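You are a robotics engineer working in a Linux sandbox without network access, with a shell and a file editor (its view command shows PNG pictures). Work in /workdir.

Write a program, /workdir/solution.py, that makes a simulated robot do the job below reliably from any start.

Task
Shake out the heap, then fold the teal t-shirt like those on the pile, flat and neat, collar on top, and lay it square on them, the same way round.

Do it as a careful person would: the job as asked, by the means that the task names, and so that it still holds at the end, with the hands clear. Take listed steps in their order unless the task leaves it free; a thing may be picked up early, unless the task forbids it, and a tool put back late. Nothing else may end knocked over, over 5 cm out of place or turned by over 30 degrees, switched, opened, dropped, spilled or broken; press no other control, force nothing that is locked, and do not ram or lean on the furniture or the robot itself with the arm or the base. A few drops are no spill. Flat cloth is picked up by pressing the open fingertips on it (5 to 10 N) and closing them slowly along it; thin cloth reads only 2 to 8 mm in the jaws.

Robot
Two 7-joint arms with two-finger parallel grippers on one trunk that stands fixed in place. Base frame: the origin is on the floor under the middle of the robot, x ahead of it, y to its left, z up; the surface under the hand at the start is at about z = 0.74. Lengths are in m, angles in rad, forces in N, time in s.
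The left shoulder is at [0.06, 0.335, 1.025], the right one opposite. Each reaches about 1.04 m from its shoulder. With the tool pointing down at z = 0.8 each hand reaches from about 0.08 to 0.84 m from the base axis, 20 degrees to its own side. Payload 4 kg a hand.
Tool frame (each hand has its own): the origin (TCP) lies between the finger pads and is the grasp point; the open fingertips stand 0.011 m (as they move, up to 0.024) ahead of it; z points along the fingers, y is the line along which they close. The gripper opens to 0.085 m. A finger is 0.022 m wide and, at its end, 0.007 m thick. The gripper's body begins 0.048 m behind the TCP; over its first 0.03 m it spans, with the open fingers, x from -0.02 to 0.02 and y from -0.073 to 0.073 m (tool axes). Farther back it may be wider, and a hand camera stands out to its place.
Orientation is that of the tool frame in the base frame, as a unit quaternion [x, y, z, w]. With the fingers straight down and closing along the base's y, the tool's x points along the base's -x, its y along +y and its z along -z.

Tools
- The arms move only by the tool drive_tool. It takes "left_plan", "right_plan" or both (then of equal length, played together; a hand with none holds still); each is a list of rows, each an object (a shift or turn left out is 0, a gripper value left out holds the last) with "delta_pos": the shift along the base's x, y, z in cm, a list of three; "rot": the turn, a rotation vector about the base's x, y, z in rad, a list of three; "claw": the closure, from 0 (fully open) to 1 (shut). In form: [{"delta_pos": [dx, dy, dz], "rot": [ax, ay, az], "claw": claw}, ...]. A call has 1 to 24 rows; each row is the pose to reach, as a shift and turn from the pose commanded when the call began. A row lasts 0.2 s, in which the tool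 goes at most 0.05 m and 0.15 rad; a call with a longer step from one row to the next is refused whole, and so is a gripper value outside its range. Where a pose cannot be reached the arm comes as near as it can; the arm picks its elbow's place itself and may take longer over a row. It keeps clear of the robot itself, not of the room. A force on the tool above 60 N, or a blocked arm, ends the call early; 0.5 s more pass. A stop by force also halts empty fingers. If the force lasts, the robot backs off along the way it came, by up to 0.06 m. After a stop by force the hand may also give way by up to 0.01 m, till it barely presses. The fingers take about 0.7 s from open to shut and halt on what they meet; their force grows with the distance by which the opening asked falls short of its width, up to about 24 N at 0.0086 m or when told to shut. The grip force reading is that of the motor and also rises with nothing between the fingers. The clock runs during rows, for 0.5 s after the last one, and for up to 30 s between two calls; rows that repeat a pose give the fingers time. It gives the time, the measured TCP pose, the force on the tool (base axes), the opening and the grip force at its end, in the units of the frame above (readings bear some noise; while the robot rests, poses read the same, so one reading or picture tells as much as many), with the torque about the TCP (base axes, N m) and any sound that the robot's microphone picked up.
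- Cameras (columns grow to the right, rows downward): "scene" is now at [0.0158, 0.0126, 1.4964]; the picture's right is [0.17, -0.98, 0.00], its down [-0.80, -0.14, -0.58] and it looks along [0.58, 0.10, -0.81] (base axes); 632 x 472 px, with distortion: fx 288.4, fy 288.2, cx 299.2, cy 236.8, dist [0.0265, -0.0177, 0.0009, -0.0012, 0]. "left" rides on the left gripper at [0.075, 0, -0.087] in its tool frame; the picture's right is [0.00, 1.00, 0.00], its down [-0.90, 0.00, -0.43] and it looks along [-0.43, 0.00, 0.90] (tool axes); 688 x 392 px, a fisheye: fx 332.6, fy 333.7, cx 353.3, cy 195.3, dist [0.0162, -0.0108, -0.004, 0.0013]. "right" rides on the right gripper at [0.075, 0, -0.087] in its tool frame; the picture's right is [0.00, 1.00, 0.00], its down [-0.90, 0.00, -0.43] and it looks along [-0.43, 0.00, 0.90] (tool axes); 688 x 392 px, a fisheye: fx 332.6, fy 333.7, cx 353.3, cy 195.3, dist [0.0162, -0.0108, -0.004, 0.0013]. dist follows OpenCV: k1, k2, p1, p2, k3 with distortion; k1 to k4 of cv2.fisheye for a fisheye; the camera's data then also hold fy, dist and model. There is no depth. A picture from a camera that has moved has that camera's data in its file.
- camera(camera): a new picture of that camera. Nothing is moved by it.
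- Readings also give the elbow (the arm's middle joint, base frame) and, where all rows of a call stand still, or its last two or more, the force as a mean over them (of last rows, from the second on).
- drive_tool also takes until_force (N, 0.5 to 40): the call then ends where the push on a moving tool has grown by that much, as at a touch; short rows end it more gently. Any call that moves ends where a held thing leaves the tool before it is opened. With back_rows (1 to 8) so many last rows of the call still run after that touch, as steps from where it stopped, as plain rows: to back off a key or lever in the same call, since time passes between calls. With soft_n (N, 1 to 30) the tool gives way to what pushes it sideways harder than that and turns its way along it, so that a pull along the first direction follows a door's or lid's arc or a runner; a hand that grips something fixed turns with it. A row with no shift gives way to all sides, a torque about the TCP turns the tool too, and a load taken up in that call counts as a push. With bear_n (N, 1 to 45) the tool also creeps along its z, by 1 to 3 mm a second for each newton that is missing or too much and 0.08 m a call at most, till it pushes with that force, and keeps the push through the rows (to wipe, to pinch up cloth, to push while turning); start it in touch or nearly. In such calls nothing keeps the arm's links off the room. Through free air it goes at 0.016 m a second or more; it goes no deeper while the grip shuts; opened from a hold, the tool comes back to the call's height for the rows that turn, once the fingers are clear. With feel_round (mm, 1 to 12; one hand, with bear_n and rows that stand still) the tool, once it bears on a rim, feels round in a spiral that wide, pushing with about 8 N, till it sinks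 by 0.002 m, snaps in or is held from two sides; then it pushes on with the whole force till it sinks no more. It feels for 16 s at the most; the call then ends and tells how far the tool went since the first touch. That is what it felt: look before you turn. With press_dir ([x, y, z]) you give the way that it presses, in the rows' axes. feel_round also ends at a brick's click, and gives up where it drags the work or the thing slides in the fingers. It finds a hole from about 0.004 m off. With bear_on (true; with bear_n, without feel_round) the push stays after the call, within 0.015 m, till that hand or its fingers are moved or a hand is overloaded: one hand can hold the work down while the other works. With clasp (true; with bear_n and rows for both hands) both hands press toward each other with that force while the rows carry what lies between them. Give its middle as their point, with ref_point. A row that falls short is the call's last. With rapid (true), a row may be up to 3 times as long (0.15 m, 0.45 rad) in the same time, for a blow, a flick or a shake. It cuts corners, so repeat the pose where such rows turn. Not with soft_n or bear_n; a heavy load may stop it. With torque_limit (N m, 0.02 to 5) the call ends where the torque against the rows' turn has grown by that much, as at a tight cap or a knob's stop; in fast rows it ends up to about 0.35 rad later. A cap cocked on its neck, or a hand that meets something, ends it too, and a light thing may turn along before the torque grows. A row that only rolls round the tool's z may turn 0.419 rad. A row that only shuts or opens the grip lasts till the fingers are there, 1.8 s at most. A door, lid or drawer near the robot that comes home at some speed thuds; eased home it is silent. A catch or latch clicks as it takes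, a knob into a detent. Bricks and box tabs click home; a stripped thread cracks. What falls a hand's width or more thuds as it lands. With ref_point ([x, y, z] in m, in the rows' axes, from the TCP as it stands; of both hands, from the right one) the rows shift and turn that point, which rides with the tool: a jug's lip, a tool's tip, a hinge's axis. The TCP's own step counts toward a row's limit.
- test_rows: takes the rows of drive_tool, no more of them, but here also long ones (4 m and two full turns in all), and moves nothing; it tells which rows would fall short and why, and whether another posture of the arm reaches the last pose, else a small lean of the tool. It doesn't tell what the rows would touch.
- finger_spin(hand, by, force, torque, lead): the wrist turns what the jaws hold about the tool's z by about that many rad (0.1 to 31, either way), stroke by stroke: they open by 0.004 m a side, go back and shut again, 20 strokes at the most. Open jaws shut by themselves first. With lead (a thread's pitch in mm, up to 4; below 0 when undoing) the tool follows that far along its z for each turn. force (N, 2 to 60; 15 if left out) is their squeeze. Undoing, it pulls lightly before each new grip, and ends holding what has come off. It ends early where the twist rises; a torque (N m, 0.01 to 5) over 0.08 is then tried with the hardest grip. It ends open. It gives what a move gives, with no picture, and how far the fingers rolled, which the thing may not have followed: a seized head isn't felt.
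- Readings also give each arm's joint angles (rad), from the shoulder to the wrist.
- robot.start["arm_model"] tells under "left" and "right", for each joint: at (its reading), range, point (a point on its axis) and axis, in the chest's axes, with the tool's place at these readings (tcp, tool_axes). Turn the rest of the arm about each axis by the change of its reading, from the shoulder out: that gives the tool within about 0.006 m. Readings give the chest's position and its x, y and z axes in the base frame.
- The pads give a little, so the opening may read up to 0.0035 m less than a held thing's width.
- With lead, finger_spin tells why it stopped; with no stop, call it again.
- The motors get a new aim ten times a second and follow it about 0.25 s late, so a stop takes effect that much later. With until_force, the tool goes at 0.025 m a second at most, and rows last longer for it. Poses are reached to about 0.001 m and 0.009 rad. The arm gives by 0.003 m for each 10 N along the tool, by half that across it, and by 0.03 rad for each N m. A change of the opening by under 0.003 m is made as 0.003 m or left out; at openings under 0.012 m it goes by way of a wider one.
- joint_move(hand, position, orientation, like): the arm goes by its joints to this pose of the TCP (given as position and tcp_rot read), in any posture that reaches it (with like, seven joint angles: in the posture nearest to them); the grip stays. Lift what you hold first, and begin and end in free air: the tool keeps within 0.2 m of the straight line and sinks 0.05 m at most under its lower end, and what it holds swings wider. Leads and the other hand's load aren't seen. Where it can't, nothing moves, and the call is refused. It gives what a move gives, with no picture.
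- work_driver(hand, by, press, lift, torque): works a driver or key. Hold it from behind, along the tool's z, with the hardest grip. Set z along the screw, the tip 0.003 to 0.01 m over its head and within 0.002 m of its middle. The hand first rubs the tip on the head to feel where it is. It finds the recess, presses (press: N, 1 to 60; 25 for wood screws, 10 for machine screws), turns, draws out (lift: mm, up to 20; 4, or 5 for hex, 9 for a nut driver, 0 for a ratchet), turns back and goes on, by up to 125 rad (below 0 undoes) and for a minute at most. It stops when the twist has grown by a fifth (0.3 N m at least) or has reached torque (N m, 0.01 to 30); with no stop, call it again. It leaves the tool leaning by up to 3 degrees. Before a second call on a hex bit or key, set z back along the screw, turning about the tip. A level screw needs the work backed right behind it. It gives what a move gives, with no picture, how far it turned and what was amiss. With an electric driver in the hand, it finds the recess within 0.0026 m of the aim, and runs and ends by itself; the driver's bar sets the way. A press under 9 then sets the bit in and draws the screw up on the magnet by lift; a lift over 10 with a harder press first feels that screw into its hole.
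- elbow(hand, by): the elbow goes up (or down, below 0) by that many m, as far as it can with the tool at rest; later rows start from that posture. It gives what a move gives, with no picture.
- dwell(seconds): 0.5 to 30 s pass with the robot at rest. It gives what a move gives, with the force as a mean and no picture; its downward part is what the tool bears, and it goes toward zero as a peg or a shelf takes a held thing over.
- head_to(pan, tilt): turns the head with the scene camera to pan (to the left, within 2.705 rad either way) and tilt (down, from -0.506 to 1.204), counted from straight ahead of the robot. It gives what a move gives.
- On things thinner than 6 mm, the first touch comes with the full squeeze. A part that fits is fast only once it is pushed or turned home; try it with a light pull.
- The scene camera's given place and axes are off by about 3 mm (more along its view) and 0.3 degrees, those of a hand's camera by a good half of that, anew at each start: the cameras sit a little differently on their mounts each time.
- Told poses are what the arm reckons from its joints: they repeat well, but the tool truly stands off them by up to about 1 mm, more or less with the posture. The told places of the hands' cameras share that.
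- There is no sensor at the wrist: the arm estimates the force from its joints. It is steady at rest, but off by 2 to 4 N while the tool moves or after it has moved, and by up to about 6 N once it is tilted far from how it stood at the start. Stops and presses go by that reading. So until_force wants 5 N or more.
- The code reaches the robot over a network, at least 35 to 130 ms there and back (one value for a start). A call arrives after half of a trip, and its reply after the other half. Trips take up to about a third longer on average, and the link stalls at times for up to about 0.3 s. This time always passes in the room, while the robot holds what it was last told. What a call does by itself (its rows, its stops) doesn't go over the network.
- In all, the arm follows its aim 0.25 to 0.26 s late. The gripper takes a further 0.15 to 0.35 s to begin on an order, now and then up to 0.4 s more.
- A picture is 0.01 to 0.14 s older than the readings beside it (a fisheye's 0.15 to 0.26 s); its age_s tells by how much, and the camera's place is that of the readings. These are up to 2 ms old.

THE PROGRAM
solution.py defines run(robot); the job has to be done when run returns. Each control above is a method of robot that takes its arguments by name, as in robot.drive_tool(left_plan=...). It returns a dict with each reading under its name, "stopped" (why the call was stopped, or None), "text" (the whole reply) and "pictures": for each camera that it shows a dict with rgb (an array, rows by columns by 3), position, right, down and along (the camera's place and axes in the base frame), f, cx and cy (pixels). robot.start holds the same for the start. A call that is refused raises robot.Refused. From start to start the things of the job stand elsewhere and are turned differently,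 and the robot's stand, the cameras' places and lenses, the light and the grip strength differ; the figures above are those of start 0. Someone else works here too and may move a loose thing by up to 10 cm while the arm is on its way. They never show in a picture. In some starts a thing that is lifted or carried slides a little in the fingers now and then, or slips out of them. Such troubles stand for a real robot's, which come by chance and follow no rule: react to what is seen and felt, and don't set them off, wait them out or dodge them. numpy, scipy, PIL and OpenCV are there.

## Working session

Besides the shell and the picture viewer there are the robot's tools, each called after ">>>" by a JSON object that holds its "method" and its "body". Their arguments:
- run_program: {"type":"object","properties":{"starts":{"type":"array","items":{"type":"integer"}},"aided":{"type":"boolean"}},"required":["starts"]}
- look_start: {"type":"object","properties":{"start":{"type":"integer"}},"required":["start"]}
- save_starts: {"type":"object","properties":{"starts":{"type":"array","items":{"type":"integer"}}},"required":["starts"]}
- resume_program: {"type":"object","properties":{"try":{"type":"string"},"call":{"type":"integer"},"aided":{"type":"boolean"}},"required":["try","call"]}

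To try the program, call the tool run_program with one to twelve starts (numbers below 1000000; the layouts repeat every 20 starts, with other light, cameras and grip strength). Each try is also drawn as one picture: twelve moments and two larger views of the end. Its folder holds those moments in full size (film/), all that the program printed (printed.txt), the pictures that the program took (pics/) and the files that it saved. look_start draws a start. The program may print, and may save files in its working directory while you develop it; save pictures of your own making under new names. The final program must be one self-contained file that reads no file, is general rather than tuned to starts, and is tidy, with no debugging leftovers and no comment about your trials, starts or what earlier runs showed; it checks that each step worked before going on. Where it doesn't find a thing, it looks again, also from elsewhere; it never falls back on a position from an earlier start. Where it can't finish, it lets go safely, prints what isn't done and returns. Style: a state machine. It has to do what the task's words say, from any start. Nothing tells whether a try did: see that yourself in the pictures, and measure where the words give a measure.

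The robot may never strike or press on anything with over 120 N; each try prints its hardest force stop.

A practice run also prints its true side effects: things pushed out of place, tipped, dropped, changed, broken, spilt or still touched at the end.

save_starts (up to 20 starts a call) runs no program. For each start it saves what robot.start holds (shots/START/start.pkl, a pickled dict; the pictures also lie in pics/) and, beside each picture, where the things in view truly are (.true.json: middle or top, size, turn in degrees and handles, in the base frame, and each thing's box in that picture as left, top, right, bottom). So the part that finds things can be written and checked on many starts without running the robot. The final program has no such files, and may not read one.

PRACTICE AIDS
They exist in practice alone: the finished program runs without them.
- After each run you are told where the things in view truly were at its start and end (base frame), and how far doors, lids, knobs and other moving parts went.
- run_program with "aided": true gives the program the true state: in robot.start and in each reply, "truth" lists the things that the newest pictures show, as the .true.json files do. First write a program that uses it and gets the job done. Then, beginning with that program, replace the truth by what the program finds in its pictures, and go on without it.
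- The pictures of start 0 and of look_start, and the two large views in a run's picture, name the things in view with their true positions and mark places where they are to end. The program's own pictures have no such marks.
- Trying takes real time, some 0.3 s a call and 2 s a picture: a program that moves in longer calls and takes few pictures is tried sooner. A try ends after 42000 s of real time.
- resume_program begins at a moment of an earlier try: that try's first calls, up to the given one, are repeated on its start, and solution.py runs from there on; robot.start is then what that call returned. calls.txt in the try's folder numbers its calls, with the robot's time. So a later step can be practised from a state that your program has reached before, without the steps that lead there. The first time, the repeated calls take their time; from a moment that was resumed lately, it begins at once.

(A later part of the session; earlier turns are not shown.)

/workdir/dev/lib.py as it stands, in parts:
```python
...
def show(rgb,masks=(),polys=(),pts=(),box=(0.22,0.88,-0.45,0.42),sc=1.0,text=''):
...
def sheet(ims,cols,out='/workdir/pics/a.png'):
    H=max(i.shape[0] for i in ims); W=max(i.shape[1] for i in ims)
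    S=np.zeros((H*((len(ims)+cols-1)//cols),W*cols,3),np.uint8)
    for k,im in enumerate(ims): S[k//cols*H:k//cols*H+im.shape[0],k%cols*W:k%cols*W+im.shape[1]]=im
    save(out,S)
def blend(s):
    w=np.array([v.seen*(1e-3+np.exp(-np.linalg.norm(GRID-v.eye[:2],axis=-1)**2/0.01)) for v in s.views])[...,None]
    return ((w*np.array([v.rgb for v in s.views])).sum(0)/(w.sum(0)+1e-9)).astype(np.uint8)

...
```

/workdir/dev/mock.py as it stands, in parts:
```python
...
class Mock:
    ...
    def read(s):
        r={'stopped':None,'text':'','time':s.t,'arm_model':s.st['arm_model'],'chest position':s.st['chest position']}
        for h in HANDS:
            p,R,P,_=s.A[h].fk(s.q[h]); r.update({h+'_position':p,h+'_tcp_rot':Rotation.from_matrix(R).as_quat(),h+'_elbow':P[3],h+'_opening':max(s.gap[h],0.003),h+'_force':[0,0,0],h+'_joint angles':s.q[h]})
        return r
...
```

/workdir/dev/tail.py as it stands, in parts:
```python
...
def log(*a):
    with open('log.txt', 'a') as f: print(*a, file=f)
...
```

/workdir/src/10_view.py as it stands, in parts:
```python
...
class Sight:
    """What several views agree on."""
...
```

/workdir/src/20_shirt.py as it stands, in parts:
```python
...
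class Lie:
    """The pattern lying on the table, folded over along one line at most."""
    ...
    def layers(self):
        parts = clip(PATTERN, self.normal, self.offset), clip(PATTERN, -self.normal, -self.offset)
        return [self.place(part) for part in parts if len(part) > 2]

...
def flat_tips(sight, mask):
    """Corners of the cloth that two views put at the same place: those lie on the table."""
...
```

View /workdir/pics/a.png

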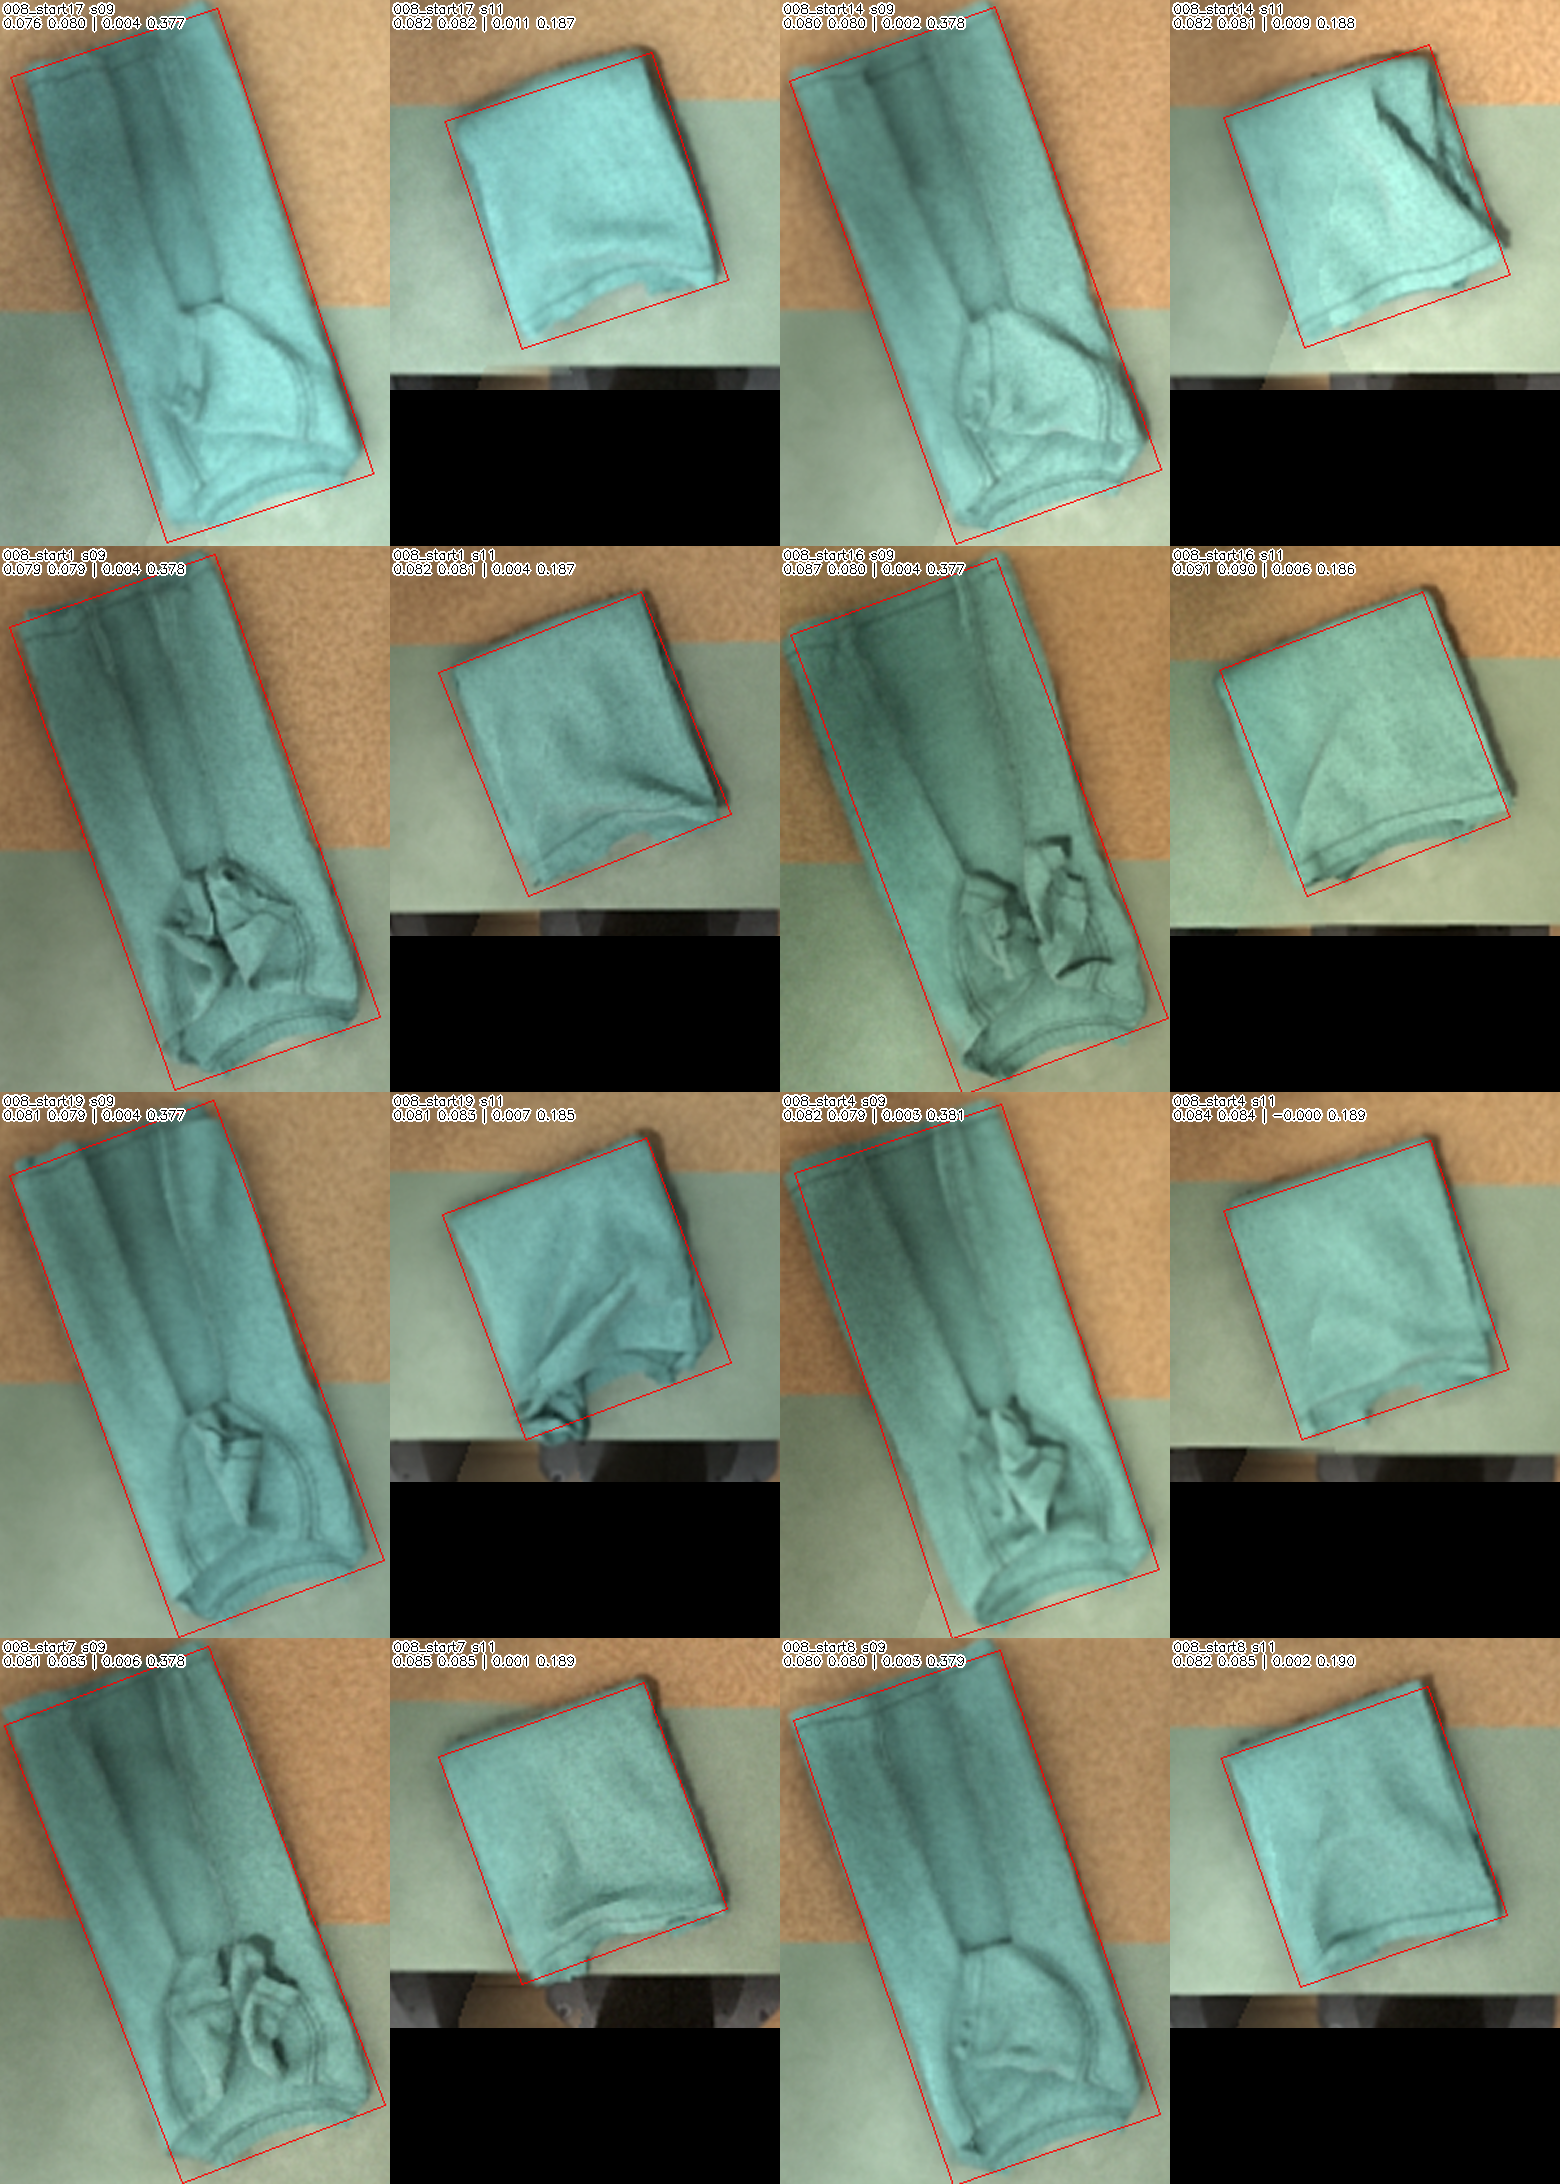

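```bash
cd /workdir; for s in 17 14 8 1 16 19 4 7; do echo "== $s"; python3 - $s <<'E'
import sys,re
L=open(f'/workdir/runs/008_start{sys.argv[1]}/log.txt').read().split('\n')
last=None;n=0
for l in L:
    if l.startswith('    truth'): last=l
    if l.startswith('== after examine') or l.startswith('== after check'):
        n+=1
        if n>=3: print('  ',l[3:16],re.sub(r'centre.*','',last[10:]))
        if 'check' in l[:16]: break
E
done; for s in 14 19 7; do echo "== $s"; awk '/-> +FOLD_HEM/{f=1} f{print} /after fold_hem/{exit}' runs/008_start$s/log.txt | grep -v '^==' | cut -c1-200; done
```

```text
== 17
   after examine own [[0.605, 0.265, 0.75], [0.701, 0.005, 0.749], [0.452, -0.172, 0.745], [0.319, 0.231, 0.757]] neck [0.307, 0.003, 0.742] top 0.767 open 0.99 
   after examine own [[0.65, 0.144, 0.748], [0.701, 0.005, 0.749], [0.452, -0.172, 0.745], [0.399, -0.002, 0.747]] neck [0.308, 0.007, 0.742] top 0.763 open 0.75 
   after examine own [[0.651, 0.145, 0.747], [0.668, 0.103, 0.756], [0.379, 0.076, 0.763], [0.401, -0.002, 0.747]] neck [0.31, 0.006, 0.742] top 0.769 open 0.51 
   after examine own [[0.3, 0.032, 0.745], [0.308, -0.024, 0.748], [0.379, 0.077, 0.757], [0.402, -0.003, 0.747]] neck [0.311, 0.006, 0.742] top 0.784 open 0.25 
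   after check { own [[0.76, -0.233, 0.788], [0.718, -0.436, 0.753], [0.732, -0.336, 0.786], [0.695, -0.357, 0.8]] neck [0.784, -0.356, 0.782] top 0.819 open 0.33 
== 14
   after examine own [[0.61, 0.265, 0.75], [0.702, 0.005, 0.749], [0.444, -0.169, 0.749], [0.32, 0.243, 0.745]] neck [0.306, 0.009, 0.742] top 0.758 open 0.98 
   after examine own [[0.649, 0.159, 0.754], [0.702, 0.005, 0.749], [0.444, -0.169, 0.749], [0.41, -0.006, 0.75]] neck [0.306, 0.009, 0.742] top 0.764 open 0.75 
   after examine own [[0.649, 0.159, 0.754], [0.668, 0.106, 0.753], [0.366, 0.062, 0.762], [0.41, -0.006, 0.748]] neck [0.306, 0.009, 0.742] top 0.772 open 0.52 
   after examine own [[0.299, 0.042, 0.754], [0.319, -0.035, 0.758], [0.366, 0.064, 0.756], [0.411, -0.007, 0.746]] neck [0.307, 0.009, 0.742] top 0.794 open 0.26 
   after check { own [[0.77, -0.266, 0.785], [0.726, -0.407, 0.778], [0.73, -0.343, 0.789], [0.678, -0.339, 0.8]] neck [0.772, -0.333, 0.782] top 0.816 open 0.3 
== 8
   after examine own [[0.598, 0.267, 0.745], [0.701, 0.004, 0.75], [0.451, -0.179, 0.747], [0.323, 0.221, 0.755]] neck [0.303, -0.003, 0.742] top 0.757 open 0.98 
   after examine own [[0.643, 0.146, 0.76], [0.701, 0.004, 0.75], [0.451, -0.179, 0.747], [0.403, 0.003, 0.749]] neck [0.303, -0.002, 0.742] top 0.771 open 0.76 
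   after examine own [[0.644, 0.146, 0.76], [0.67, 0.093, 0.75], [0.37, 0.067, 0.76], [0.403, 0.003, 0.747]] neck [0.304, -0.003, 0.742] top 0.772 open 0.53 
   after examine own [[0.275, 0.025, 0.742], [0.294, -0.039, 0.745], [0.37, 0.069, 0.755], [0.404, 0.003, 0.747]] neck [0.305, -0.002, 0.742] top 0.781 open 0.28 
   after check { own [[0.816, -0.262, 0.792], [0.82, -0.346, 0.793], [0.75, -0.248, 0.797], [0.732, -0.321, 0.805]] neck [0.818, -0.291, 0.789] top 0.815 open 0.27 
== 1
   after examine own [[0.6, 0.263, 0.746], [0.694, -0.005, 0.746], [0.449, -0.107, 0.741], [0.358, 0.18, 0.743]] neck [0.308, -0.004, 0.742] top 0.775 open 0.91 
   after examine own [[0.641, 0.158, 0.757], [0.694, -0.004, 0.745], [0.449, -0.107, 0.741], [0.399, 0.072, 0.764]] neck [0.308, -0.004, 0.742] top 0.78 open 0.71 
   after examine own [[0.643, 0.156, 0.756], [0.658, 0.092, 0.76], [0.405, -0.005, 0.761], [0.396, 0.075, 0.763]] neck [0.308, -0.003, 0.742] top 0.78 open 0.52 
   after examine own [[0.289, 0.018, 0.743], [0.304, -0.037, 0.742], [0.401, -0.006, 0.753], [0.394, 0.071, 0.756]] neck [0.308, -0.003, 0.742] top 0.781 open 0.26 
   after check { own [[0.809, -0.261, 0.788], [0.812, -0.4, 0.748], [0.758, -0.361, 0.786], [0.727, -0.274, 0.793]] neck [0.824, -0.301, 0.782] top 0.815 open 0.29 
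== 16
   after examine own [[0.603, 0.26, 0.748], [0.695, 0.001, 0.749], [0.472, -0.109, 0.741], [0.309, 0.197, 0.746]] neck [0.311, -0.007, 0.742] top 0.767 open 0.92 
   after examine own [[0.644, 0.156, 0.762], [0.695, 0.001, 0.749], [0.472, -0.109, 0.741], [0.384, 0.015, 0.775]] neck [0.311, -0.006, 0.742] top 0.778 open 0.71 
   after examine own [[0.644, 0.156, 0.762], [0.677, 0.066, 0.754], [0.43, -0.022, 0.767], [0.376, 0.028, 0.772]] neck [0.311, -0.006, 0.742] top 0.782 open 0.55 
   after examine own [[0.299, 0.025, 0.747], [0.331, -0.066, 0.75], [0.429, -0.021, 0.764], [0.376, 0.028, 0.771]] neck [0.311, -0.006, 0.742] top 0.784 open 0.28 
   after check { own [[0.683, -0.185, 0.789], [0.748, -0.347, 0.742], [0.681, -0.345, 0.786], [0.662, -0.28, 0.785]] neck [0.716, -0.232, 0.782] top 0.823 open 0.31 
== 19
   after examine own [[0.596, 0.263, 0.742], [0.684, 0.006, 0.743], [0.456, -0.116, 0.741], [0.293, 0.211, 0.754]] neck [0.299, -0.006, 0.742] top 0.774 open 0.93 
   after examine own [[0.637, 0.155, 0.761], [0.683, 0.007, 0.743], [0.456, -0.116, 0.741], [0.386, -0.018, 0.757]] neck [0.299, -0.006, 0.742] top 0.774 open 0.72 
   after examine own [[0.638, 0.155, 0.761], [0.662, 0.084, 0.757], [0.404, 0.021, 0.78], [0.386, -0.016, 0.756]] neck [0.299, -0.006, 0.742] top 0.782 open 0.52 
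   after examine own [[0.253, 0.025, 0.745], [0.305, -0.039, 0.751], [0.398, 0.014, 0.772], [0.386, -0.017, 0.753]] neck [0.299, -0.006, 0.742] top 0.789 open 0.26 
   after check { own [[0.627, -0.166, 0.771], [0.693, -0.325, 0.793], [0.601, -0.317, 0.785], [0.653, -0.189, 0.786]] neck [0.689, -0.272, 0.786] top 0.82 open 0.32 
== 4
   after examine own [[0.605, 0.262, 0.742], [0.695, 0.0, 0.746], [0.454, -0.108, 0.741], [0.304, 0.191, 0.743]] neck [0.306, -0.004, 0.742] top 0.776 open 0.94 
   after examine own [[0.649, 0.156, 0.753], [0.695, 0.0, 0.747], [0.453, -0.108, 0.741], [0.37, 0.023, 0.758]] neck [0.306, -0.004, 0.742] top 0.77 open 0.72 
   after examine own [[0.649, 0.155, 0.754], [0.666, 0.087, 0.756], [0.409, -0.009, 0.764], [0.369, 0.027, 0.758]] neck [0.306, -0.004, 0.742] top 0.79 open 0.52 
   after examine own [[0.274, 0.023, 0.744], [0.296, -0.03, 0.743], [0.403, -0.013, 0.759], [0.368, 0.028, 0.756]] neck [0.306, -0.004, 0.742] top 0.78 open 0.27 
   after check { own [[0.812, -0.245, 0.785], [0.813, -0.365, 0.79], [0.731, -0.361, 0.791], [0.753, -0.301, 0.792]] neck [0.815, -0.316, 0.785] top 0.815 open 0.29 
== 7
   after examine own [[0.587, 0.271, 0.748], [0.679, 0.009, 0.751], [0.457, -0.114, 0.741], [0.354, 0.184, 0.748]] neck [0.296, 0.003, 0.742] top 0.772 open 0.92 
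   after examine own [[0.629, 0.169, 0.752], [0.679, 0.009, 0.751], [0.457, -0.114, 0.741], [0.389, 0.074, 0.758]] neck [0.296, 0.003, 0.742] top 0.771 open 0.74 
   after examine own [[0.63, 0.167, 0.751], [0.648, 0.097, 0.753], [0.404, 0.008, 0.765], [0.389, 0.076, 0.757]] neck [0.296, 0.003, 0.742] top 0.777 open 0.53 
   after examine own [[0.247, 0.04, 0.742], [0.284, -0.045, 0.744], [0.4, 0.004, 0.76], [0.388, 0.075, 0.752]] neck [0.296, 0.003, 0.742] top 0.778 open 0.28 
   after check { own [[0.781, -0.225, 0.786], [0.823, -0.412, 0.77], [0.734, -0.392, 0.789], [0.705, -0.306, 0.79]] neck [0.813, -0.33, 0.785] top 0.821 open 0.29 
== 14
->  FOLD_HEM
#53 hover/drive t=150.9 L p[0.639 0.191 0.818] F[-0. -1.  1.] o0.0328 g0 ey0.22 j7 -2.0 R p[0.678 0.073 0.816] F[ 1.  2. -1.] o0.0331 g0 ey-0.11 j7 -1.8 real 1252
#54 pinch/drive t=152.1 L p[0.639 0.191 0.777] F[-2. -4.  0.] o0.0328 g0 ey0.21 j7 -2.0 R p[0.68  0.073 0.777] F[-1.  2.  0.] o0.0331 g0 ey-0.11 j7 -1.8 real 1257
    truth own [[0.649, 0.158, 0.751], [0.668, 0.106, 0.753], [0.366, 0.062, 0.762], [0.41, -0.006, 0.748]] neck [0.306, 0.009, 0.742] top 0.772 open 0.52 centre [0.476, 0.065, 0.748] corners [[0.289, 
#55 pinch/drive t=153.3 L p[0.639 0.191 0.768] F[ 0. -2.  3.] o0.0328 g0 ey0.21 j7 -2.0 R p[0.68  0.074 0.769] F[1. 1. 2.] o0.0331 g0 ey-0.10 j7 -1.8 real 1270
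    truth own [[0.649, 0.161, 0.749], [0.669, 0.105, 0.753], [0.366, 0.062, 0.762], [0.41, -0.006, 0.748]] neck [0.306, 0.009, 0.742] top 0.772 open 0.52 centre [0.476, 0.065, 0.748] corners [[0.289, 
#56 pinch/drive t=154.5 L p[0.639 0.191 0.767] F[-2. -2.  3.] o0.0328 g1 ey0.21 j7 -2.0 R p[0.68  0.074 0.768] F[-0.  0.  5.] o0.0331 g1 ey-0.10 j7 -1.8 real 1285
#57 pinch/drive t=155.7 L p[0.639 0.191 0.767] F[-4. -2.  8.] o0.0331 g2 ey0.21 j7 -2.0 R p[0.681 0.074 0.768] F[-0. -0.  7.] o0.0336 g1 ey-0.11 j7 -1.8 real 1304
#58 pinch/drive t=162.3 L p[0.624 0.185 0.768] F[ 2. -2.  7.] o0.0023 g14 ey0.20 j7 -2.0 R p[0.665 0.069 0.768] F[2. 2. 7.] o0.0029 g40 ey-0.10 j7 -1.8 real 1406
    truth own [[0.643, 0.167, 0.749], [0.661, 0.096, 0.758], [0.368, 0.062, 0.762], [0.411, -0.006, 0.748]] neck [0.307, 0.009, 0.742] top 0.773 open 0.52 centre [0.476, 0.065, 0.748] corners [[0.29, 
#59 pinch/drive t=163.2 L p[0.623 0.185 0.772] F[ 0. -1.  1.] o0.0023 g14 ey0.20 j7 -2.0 R p[0.663 0.068 0.77 ] F[2. 1. 3.] o0.0029 g42 ey-0.10 j7 -1.8 real 1418
    truth own [[0.641, 0.167, 0.753], [0.661, 0.095, 0.759], [0.368, 0.062, 0.762], [0.411, -0.006, 0.748]] neck [0.307, 0.009, 0.742] top 0.773 open 0.52 centre [0.476, 0.065, 0.748] corners [[0.29, 
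#60 fold_over/drive t=167.0 L p[0.306 0.072 0.787] F[-1. -2.  1.] o0.0023 g14 ey0.14 j7 -2.4 R p[ 0.349 -0.045  0.788] F[-0.  2.  1.] o0.0029 g41 ey-0.15 j7 -1.9 real 1476
    truth own [[0.318, 0.051, 0.773], [0.336, -0.02, 0.774], [0.366, 0.063, 0.756], [0.411, -0.007, 0.746]] neck [0.307, 0.009, 0.742] top 0.793 open 0.25 centre [0.399, 0.037, 0.755] corners [[0.289,
#61 release/drive t=168.2 L p[0.287 0.065 0.838] F[-2. -1.  1.] o0.0223 g0 ey0.18 j7 -2.5 R p[ 0.33  -0.052  0.838] F[ 0.  0. -1.] o0.0215 g0 ey-0.18 j7 -1.9 real 1493
    truth own [[0.299, 0.042, 0.754], [0.319, -0.035, 0.758], [0.366, 0.064, 0.756], [0.411, -0.007, 0.746]] neck [0.307, 0.009, 0.742] top 0.794 open 0.26 centre [0.399, 0.038, 0.754] corners [[0.285
->  EXAMINE
== 19
->  FOLD_HEM
#53 hover/drive t=158.3 L p[0.623 0.184 0.816] F[-2.  0.  1.] o0.0336 g0 ey0.20 j7 -2.0 R p[0.664 0.068 0.816] F[-0.  0.  1.] o0.0327 g0 ey-0.10 j7 -1.8 real 1358
#54 pinch/drive t=159.5 L p[0.621 0.185 0.777] F[-1.  1.  2.] o0.0333 g0 ey0.20 j7 -1.9 R p[0.665 0.068 0.779] F[ 1. -1.  1.] o0.0327 g0 ey-0.10 j7 -1.7 real 1367
    truth own [[0.637, 0.156, 0.762], [0.662, 0.083, 0.756], [0.404, 0.021, 0.78], [0.386, -0.016, 0.756]] neck [0.299, -0.006, 0.742] top 0.782 open 0.52 centre [0.463, 0.058, 0.748] corners [[0.283,
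#55 pinch/drive t=160.7 L p[0.622 0.184 0.773] F[-2.  1.  2.] o0.0336 g0 ey0.19 j7 -1.9 R p[0.665 0.067 0.772] F[1. 1. 1.] o0.0327 g0 ey-0.10 j7 -1.7 real 1381
    truth own [[0.636, 0.159, 0.763], [0.663, 0.081, 0.749], [0.405, 0.021, 0.781], [0.386, -0.016, 0.756]] neck [0.299, -0.006, 0.742] top 0.782 open 0.52 centre [0.463, 0.058, 0.748] corners [[0.283
#56 pinch/drive t=161.9 L p[0.621 0.184 0.769] F[-1.  0.  3.] o0.0336 g0 ey0.19 j7 -1.9 R p[0.665 0.068 0.77 ] F[-2. -0.  5.] o0.0327 g1 ey-0.10 j7 -1.7 real 1398
    truth own [[0.63, 0.167, 0.764], [0.661, 0.079, 0.749], [0.405, 0.021, 0.781], [0.386, -0.016, 0.756]] neck [0.299, -0.006, 0.742] top 0.782 open 0.52 centre [0.463, 0.058, 0.748] corners [[0.283,
#57 pinch/drive t=163.1 L p[0.622 0.184 0.768] F[-1.  1.  7.] o0.0336 g1 ey0.19 j7 -1.9 R p[0.665 0.068 0.77 ] F[-2. -1.  6.] o0.0333 g1 ey-0.10 j7 -1.7 real 1415
    truth own [[0.628, 0.168, 0.763], [0.66, 0.079, 0.749], [0.405, 0.021, 0.781], [0.386, -0.016, 0.756]] neck [0.299, -0.006, 0.742] top 0.782 open 0.52 centre [0.463, 0.058, 0.748] corners [[0.283,
#58 pinch/drive t=165.1 L p[0.609 0.179 0.769] F[-0.  1.  7.] o0.0033 g18 ey0.19 j7 -1.9 R p[0.651 0.063 0.77 ] F[ 2. -1.  7.] o0.0021 g20 ey-0.10 j7 -1.7 real 1448
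    truth own [[0.614, 0.166, 0.769], [0.646, 0.078, 0.75], [0.405, 0.022, 0.781], [0.387, -0.016, 0.756]] neck [0.299, -0.006, 0.742] top 0.782 open 0.52 centre [0.463, 0.058, 0.748] corners [[0.284,
#59 pinch/drive t=165.9 L p[0.606 0.179 0.772] F[-1.  1.  1.] o0.0033 g17 ey0.19 j7 -1.9 R p[0.649 0.062 0.772] F[1. 1. 0.] o0.0021 g20 ey-0.10 j7 -1.7 real 1461
    truth own [[0.612, 0.166, 0.772], [0.644, 0.077, 0.752], [0.405, 0.022, 0.781], [0.386, -0.016, 0.756]] neck [0.299, -0.006, 0.742] top 0.782 open 0.52 centre [0.462, 0.058, 0.748] corners [[0.284
#60 fold_over/drive t=169.7 L p[0.283 0.06  0.788] F[-1. -0.  0.] o0.0033 g18 ey0.14 j7 -2.4 R p[ 0.326 -0.057  0.788] F[0. 1. 1.] o0.0021 g21 ey-0.15 j7 -1.9 real 1517
    truth own [[0.286, 0.046, 0.788], [0.321, -0.043, 0.768], [0.396, 0.015, 0.772], [0.386, -0.017, 0.753]] neck [0.299, -0.006, 0.742] top 0.788 open 0.24 centre [0.379, 0.03, 0.755] corners [[0.271
#61 release/drive t=171.0 L p[0.264 0.053 0.838] F[-0.  1.  1.] o0.0219 g0 ey0.17 j7 -2.5 R p[ 0.307 -0.064  0.838] F[ 1. -0. -1.] o0.0219 g0 ey-0.18 j7 -1.9 real 1535
    truth own [[0.253, 0.025, 0.745], [0.305, -0.039, 0.751], [0.398, 0.014, 0.772], [0.386, -0.017, 0.753]] neck [0.299, -0.006, 0.742] top 0.789 open 0.26 centre [0.379, 0.03, 0.755] corners [[0.247
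->  EXAMINE
== 7
->  FOLD_HEM
#52 hover/drive t=152.6 L p[0.612 0.195 0.817] F[0. 0. 0.] o0.0328 g0 ey0.21 j7 -2.0 R p[0.656 0.078 0.817] F[ 0. -0. -0.] o0.0336 g0 ey-0.09 j7 -1.7 real 1260
#53 pinch/drive t=153.7 L p[0.612 0.196 0.777] F[-2. -2. -1.] o0.0328 g0 ey0.20 j7 -1.9 R p[0.656 0.08  0.777] F[-0.  0. -0.] o0.0336 g0 ey-0.09 j7 -1.7 real 1265
    truth own [[0.63, 0.168, 0.752], [0.648, 0.097, 0.753], [0.404, 0.008, 0.765], [0.389, 0.076, 0.757]] neck [0.296, 0.003, 0.742] top 0.777 open 0.53 centre [0.46, 0.066, 0.748] corners [[0.279, 0.
#54 pinch/drive t=154.9 L p[0.612 0.196 0.768] F[-4. -1.  1.] o0.0333 g0 ey0.20 j7 -1.9 R p[0.656 0.08  0.768] F[0. 0. 1.] o0.0336 g0 ey-0.09 j7 -1.7 real 1279
    truth own [[0.631, 0.168, 0.751], [0.647, 0.097, 0.752], [0.404, 0.008, 0.765], [0.389, 0.076, 0.758]] neck [0.296, 0.003, 0.742] top 0.777 open 0.54 centre [0.46, 0.067, 0.748] corners [[0.279, 0
#55 pinch/drive t=156.2 L p[0.613 0.196 0.767] F[-5. -1.  6.] o0.0336 g1 ey0.20 j7 -1.9 R p[0.656 0.08  0.767] F[-1.  0.  6.] o0.0339 g0 ey-0.09 j7 -1.7 real 1295
    truth own [[0.631, 0.169, 0.751], [0.647, 0.097, 0.752], [0.404, 0.008, 0.765], [0.389, 0.076, 0.758]] neck [0.296, 0.003, 0.742] top 0.777 open 0.54 centre [0.46, 0.067, 0.748] corners [[0.279, 0
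#56 pinch/drive t=162.8 L p[0.599 0.19  0.768] F[-3.  1.  8.] o0.0064 g4 ey0.20 j7 -2.0 R p[0.643 0.075 0.767] F[ 1. -0.  7.] o0.0039 g24 ey-0.09 j7 -1.7 real 1417
    truth own [[0.612, 0.175, 0.768], [0.638, 0.087, 0.76], [0.405, 0.008, 0.765], [0.39, 0.076, 0.758]] neck [0.296, 0.003, 0.742] top 0.777 open 0.52 centre [0.46, 0.066, 0.748] corners [[0.279, 0.0
#57 pinch/drive t=164.4 L p[0.596 0.189 0.772] F[-3. -1. -0.] o0.0031 g24 ey0.20 j7 -1.9 R p[0.64  0.074 0.77 ] F[2. 0. 0.] o0.0036 g24 ey-0.09 j7 -1.7 real 1446
    truth own [[0.607, 0.172, 0.775], [0.636, 0.086, 0.762], [0.404, 0.008, 0.765], [0.39, 0.076, 0.758]] neck [0.296, 0.003, 0.742] top 0.776 open 0.52 centre [0.459, 0.066, 0.748] corners [[0.279, 0
#58 fold_over/drive t=168.2 L p[0.28  0.068 0.787] F[-0.  0. -1.] o0.0031 g23 ey0.14 j7 -2.4 R p[ 0.325 -0.049  0.786] F[0. 1. 1.] o0.0036 g24 ey-0.14 j7 -1.8 real 1513
    truth own [[0.275, 0.051, 0.785], [0.32, -0.037, 0.779], [0.399, 0.004, 0.759], [0.388, 0.074, 0.753]] neck [0.296, 0.003, 0.742] top 0.785 open 0.25 centre [0.375, 0.034, 0.754] corners [[0.273, 
#59 release/drive t=169.6 L p[0.261 0.06  0.837] F[-2.  0.  0.] o0.0224 g0 ey0.18 j7 -2.5 R p[ 0.307 -0.056  0.837] F[-1.  0.  0.] o0.0216 g0 ey-0.17 j7 -1.8 real 1534
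    truth own [[0.247, 0.04, 0.742], [0.284, -0.045, 0.744], [0.4, 0.004, 0.76], [0.388, 0.075, 0.752]] neck [0.296, 0.003, 0.742] top 0.778 open 0.28 centre [0.373, 0.034, 0.753] corners [[0.242, 0.0
->  EXAMINE
```

```bash
cd /workdir; for s in 14 17; do grep -n -m1 -B9 "TROUBLE in lay_out" runs/008_start$s/log.txt | grep -v truth | cut -c1-330; done; grep -n -B5 "hand on the other arm" runs/008_start14/log.txt | grep -v truth | head -8| cut -c1-250
cat > /tmp/c3.py <<'E'
import sys,pickle,glob
exec(open('/workdir/dev/lib.py').read())
ims=[]
for r in sys.argv[1:]:
    r,a,b=r.split(':')
    for f in sorted(glob.glob(f'/workdir/runs/{r}/s*.pkl'))[int(a):int(b)]:
        d=pickle.load(open(f,'rb'))
        if d['tag']!='after examine' or d['mask'] is None: continue
        s=Sight(d['pictures'],d['z']); lie=None if d['lie'] is None else Lie(*d['lie'])
        ims.append(show(blend(s),polys=lie.layers() if lie and not d['folds'] else [],pts=[t[0] for t in flat_tips(s,d['mask'])],box=(0.2,0.82,-0.36,0.4),sc=0.45,text=r+' '+f[-7:-4]))
sheet(ims,5)
E
python3 /tmp/c3.py 008_start14:13:20 008_start17:13:34 008_start16:13:24 008_start19:15:42
```

```text
224-->  EXAMINE
225-== after shake_out {'pile': Pile(frame=Frame(origin=array([ 0.779, -0.327]), angle=np.float64(2.816990801863607), match=np.float64(0.9352014010507881)), width=0.16543776989546966, length=0.18940837690968146, top=np.float64(0.7835644901573753)), 'place': Frame(origin=array([0.3, 0. ]), angle=np.float64(0.3490658503988659), ma
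226-#108 part/drive t=295.4 L p[0.636 0.259 0.821] F[-1. -0.  1.] o0.0304 g0 ey0.30 j7 -0.1 R p[0.283 0.038 0.824] F[2. 1. 2.] o0.0299 g0 ey-0.10 j7 -2.3 real 2993
227-#109 aim_cameras/drive t=298.9 L p[0.419 0.21  1.13 ] F[-3. -2.  1.] o0.0853 g0 ey0.36 j7 -0.5 R p[ 0.421 -0.049  1.13 ] F[-0.  2.  0.] o0.0847 g0 ey-0.29 j7 -0.9 real 2996
228-->  LAY_OUT
229-== after examine {'pile': Pile(frame=Frame(origin=array([ 0.779, -0.327]), angle=np.float64(2.816990801863607), match=np.float64(0.9352014010507881)), width=0.16543776989546966, length=0.18940837690968146, top=np.float64(0.7835644901573753)), 'place': Frame(origin=array([0.3, 0. ]), angle=np.float64(0.3490658503988659), matc
230-#110 hover/drive t=308.2 L p[0.579 0.173 0.882] F[-2.  8.  4.] o0.0412 g0 ey0.34 j7 -1.9 R p[0.57  0.068 0.886] F[ 2. -8. -2.] o0.0409 g0 ey-0.22 j7 -2.5 real 3004
231-   !! right hand out of reach, approached as far as the arm can: row 11 (row 11: the arm would meet the other arm; short by 0.01 m and 0.035 rad)
232:TROUBLE in lay_out a hand didn't get to its place (it fell short)
318-#149 aim_cameras/drive t=412.1 L p[0.42 0.21 1.13] F[-0. -0. -0.] o0.0848 g0 ey0.37 j7 -0.6 R p[ 0.421 -0.05   1.129] F[-2.  2.  3.] o0.0852 g0 ey-0.29 j7 -0.9 real 4138
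319-->  LAY_OUT
320-== after examine {'pile': Pile(frame=Frame(origin=array([ 0.794, -0.342]), angle=np.float64(2.9602529992288105), match=np.float64(0.9039481437831467)), width=0.16231088745260047, length=0.18779457410940176, top=np.float64(0.7870916016922939)), 'place': Frame(origin=array([0.3, 0. ]), angle=np.float64(0.3490658503988659), mat
321-#150 hover/drive t=420.2 L p[0.261 0.253 0.809] F[ 0.  0. -2.] o0.0328 g0 ey0.51 j7 -1.2 R p[0.45  0.089 0.81 ] F[-1.  1.  2.] o0.0332 g0 ey-0.06 j7 -1.3 real 4145
322-#151 raise_elbows/elbow t=421.3 L p[0.261 0.253 0.81 ] F[-0.  0. -1.] o0.0328 g0 ey0.49 j7 -1.1 R p[0.45  0.089 0.811] F[-0.  0.  1.] o0.0332 g0 ey-0.06 j7 -1.3 real 4146
323-#152 pinch/drive t=422.7 L p[0.263 0.252 0.801] F[ 0.  2. -2.] o0.0328 g0 ey0.52 j7 -1.2 R p[0.451 0.089 0.789] F[ 0.  1. -0.] o0.0332 g0 ey-0.06 j7 -1.3 real 4153
324-   !! left hand out of reach, approached as far as the arm can: row 1 (row 1: joint 4 at its end (1 is at the shoulder); short by 0.011 m and 0.0 rad)
326:TROUBLE in lay_out a hand didn't get to its place (it fell short)
278-== after recover {'pile': Pile(frame=Frame(origin=array([ 0.779, -0.327]), angle=np.float64(2.816990801863607), match=np.float64(0.9352014010507881)), width=0.16543776989546966, length=0.18940837690968146, top=np.float64(0.7835644901573753)), 'pl
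279-#126 aim_cameras/drive t=354.3 L p[0.419 0.207 1.13 ] F[-1. -3.  1.] o0.0853 g0 ey0.33 j7 -0.4 R p[ 0.419 -0.048  1.133] F[-1.  4. -1.] o0.0853 g0 ey-0.32 j7 -1.1 real 3045
280-->  LAY_OUT
281-== after examine {'pile': Pile(frame=Frame(origin=array([ 0.779, -0.327]), angle=np.float64(2.816990801863607), match=np.float64(0.9352014010507881)), width=0.16543776989546966, length=0.18940837690968146, top=np.float64(0.7835644901573753)), 'pl
282-#127 hover/drive t=360.7 L p[0.573 0.181 0.89 ] F[-1. -4. -1.] o0.0377 g0 ey0.47 j7 -2.5 R p[0.567 0.07  0.889] F[ 1. -0. -1.] o0.0368 g0 ey-0.17 j7 -2.2 real 3052
283:   !! stopped stopped in row 12 (left hand): the arm was blocked (hand on the other arm); the commanded pose is now the measured one
284-   !! left hand out of reach, approached as far as the arm can: row 12 (row 12: the arm would meet the other arm; short by 0.019 m and 0.087 rad)
285-   !! right hand out of reach, approached as far as the arm can: row 12 (row 12: the arm would meet the other arm; short by 0.021 m and 0.087 rad)
```

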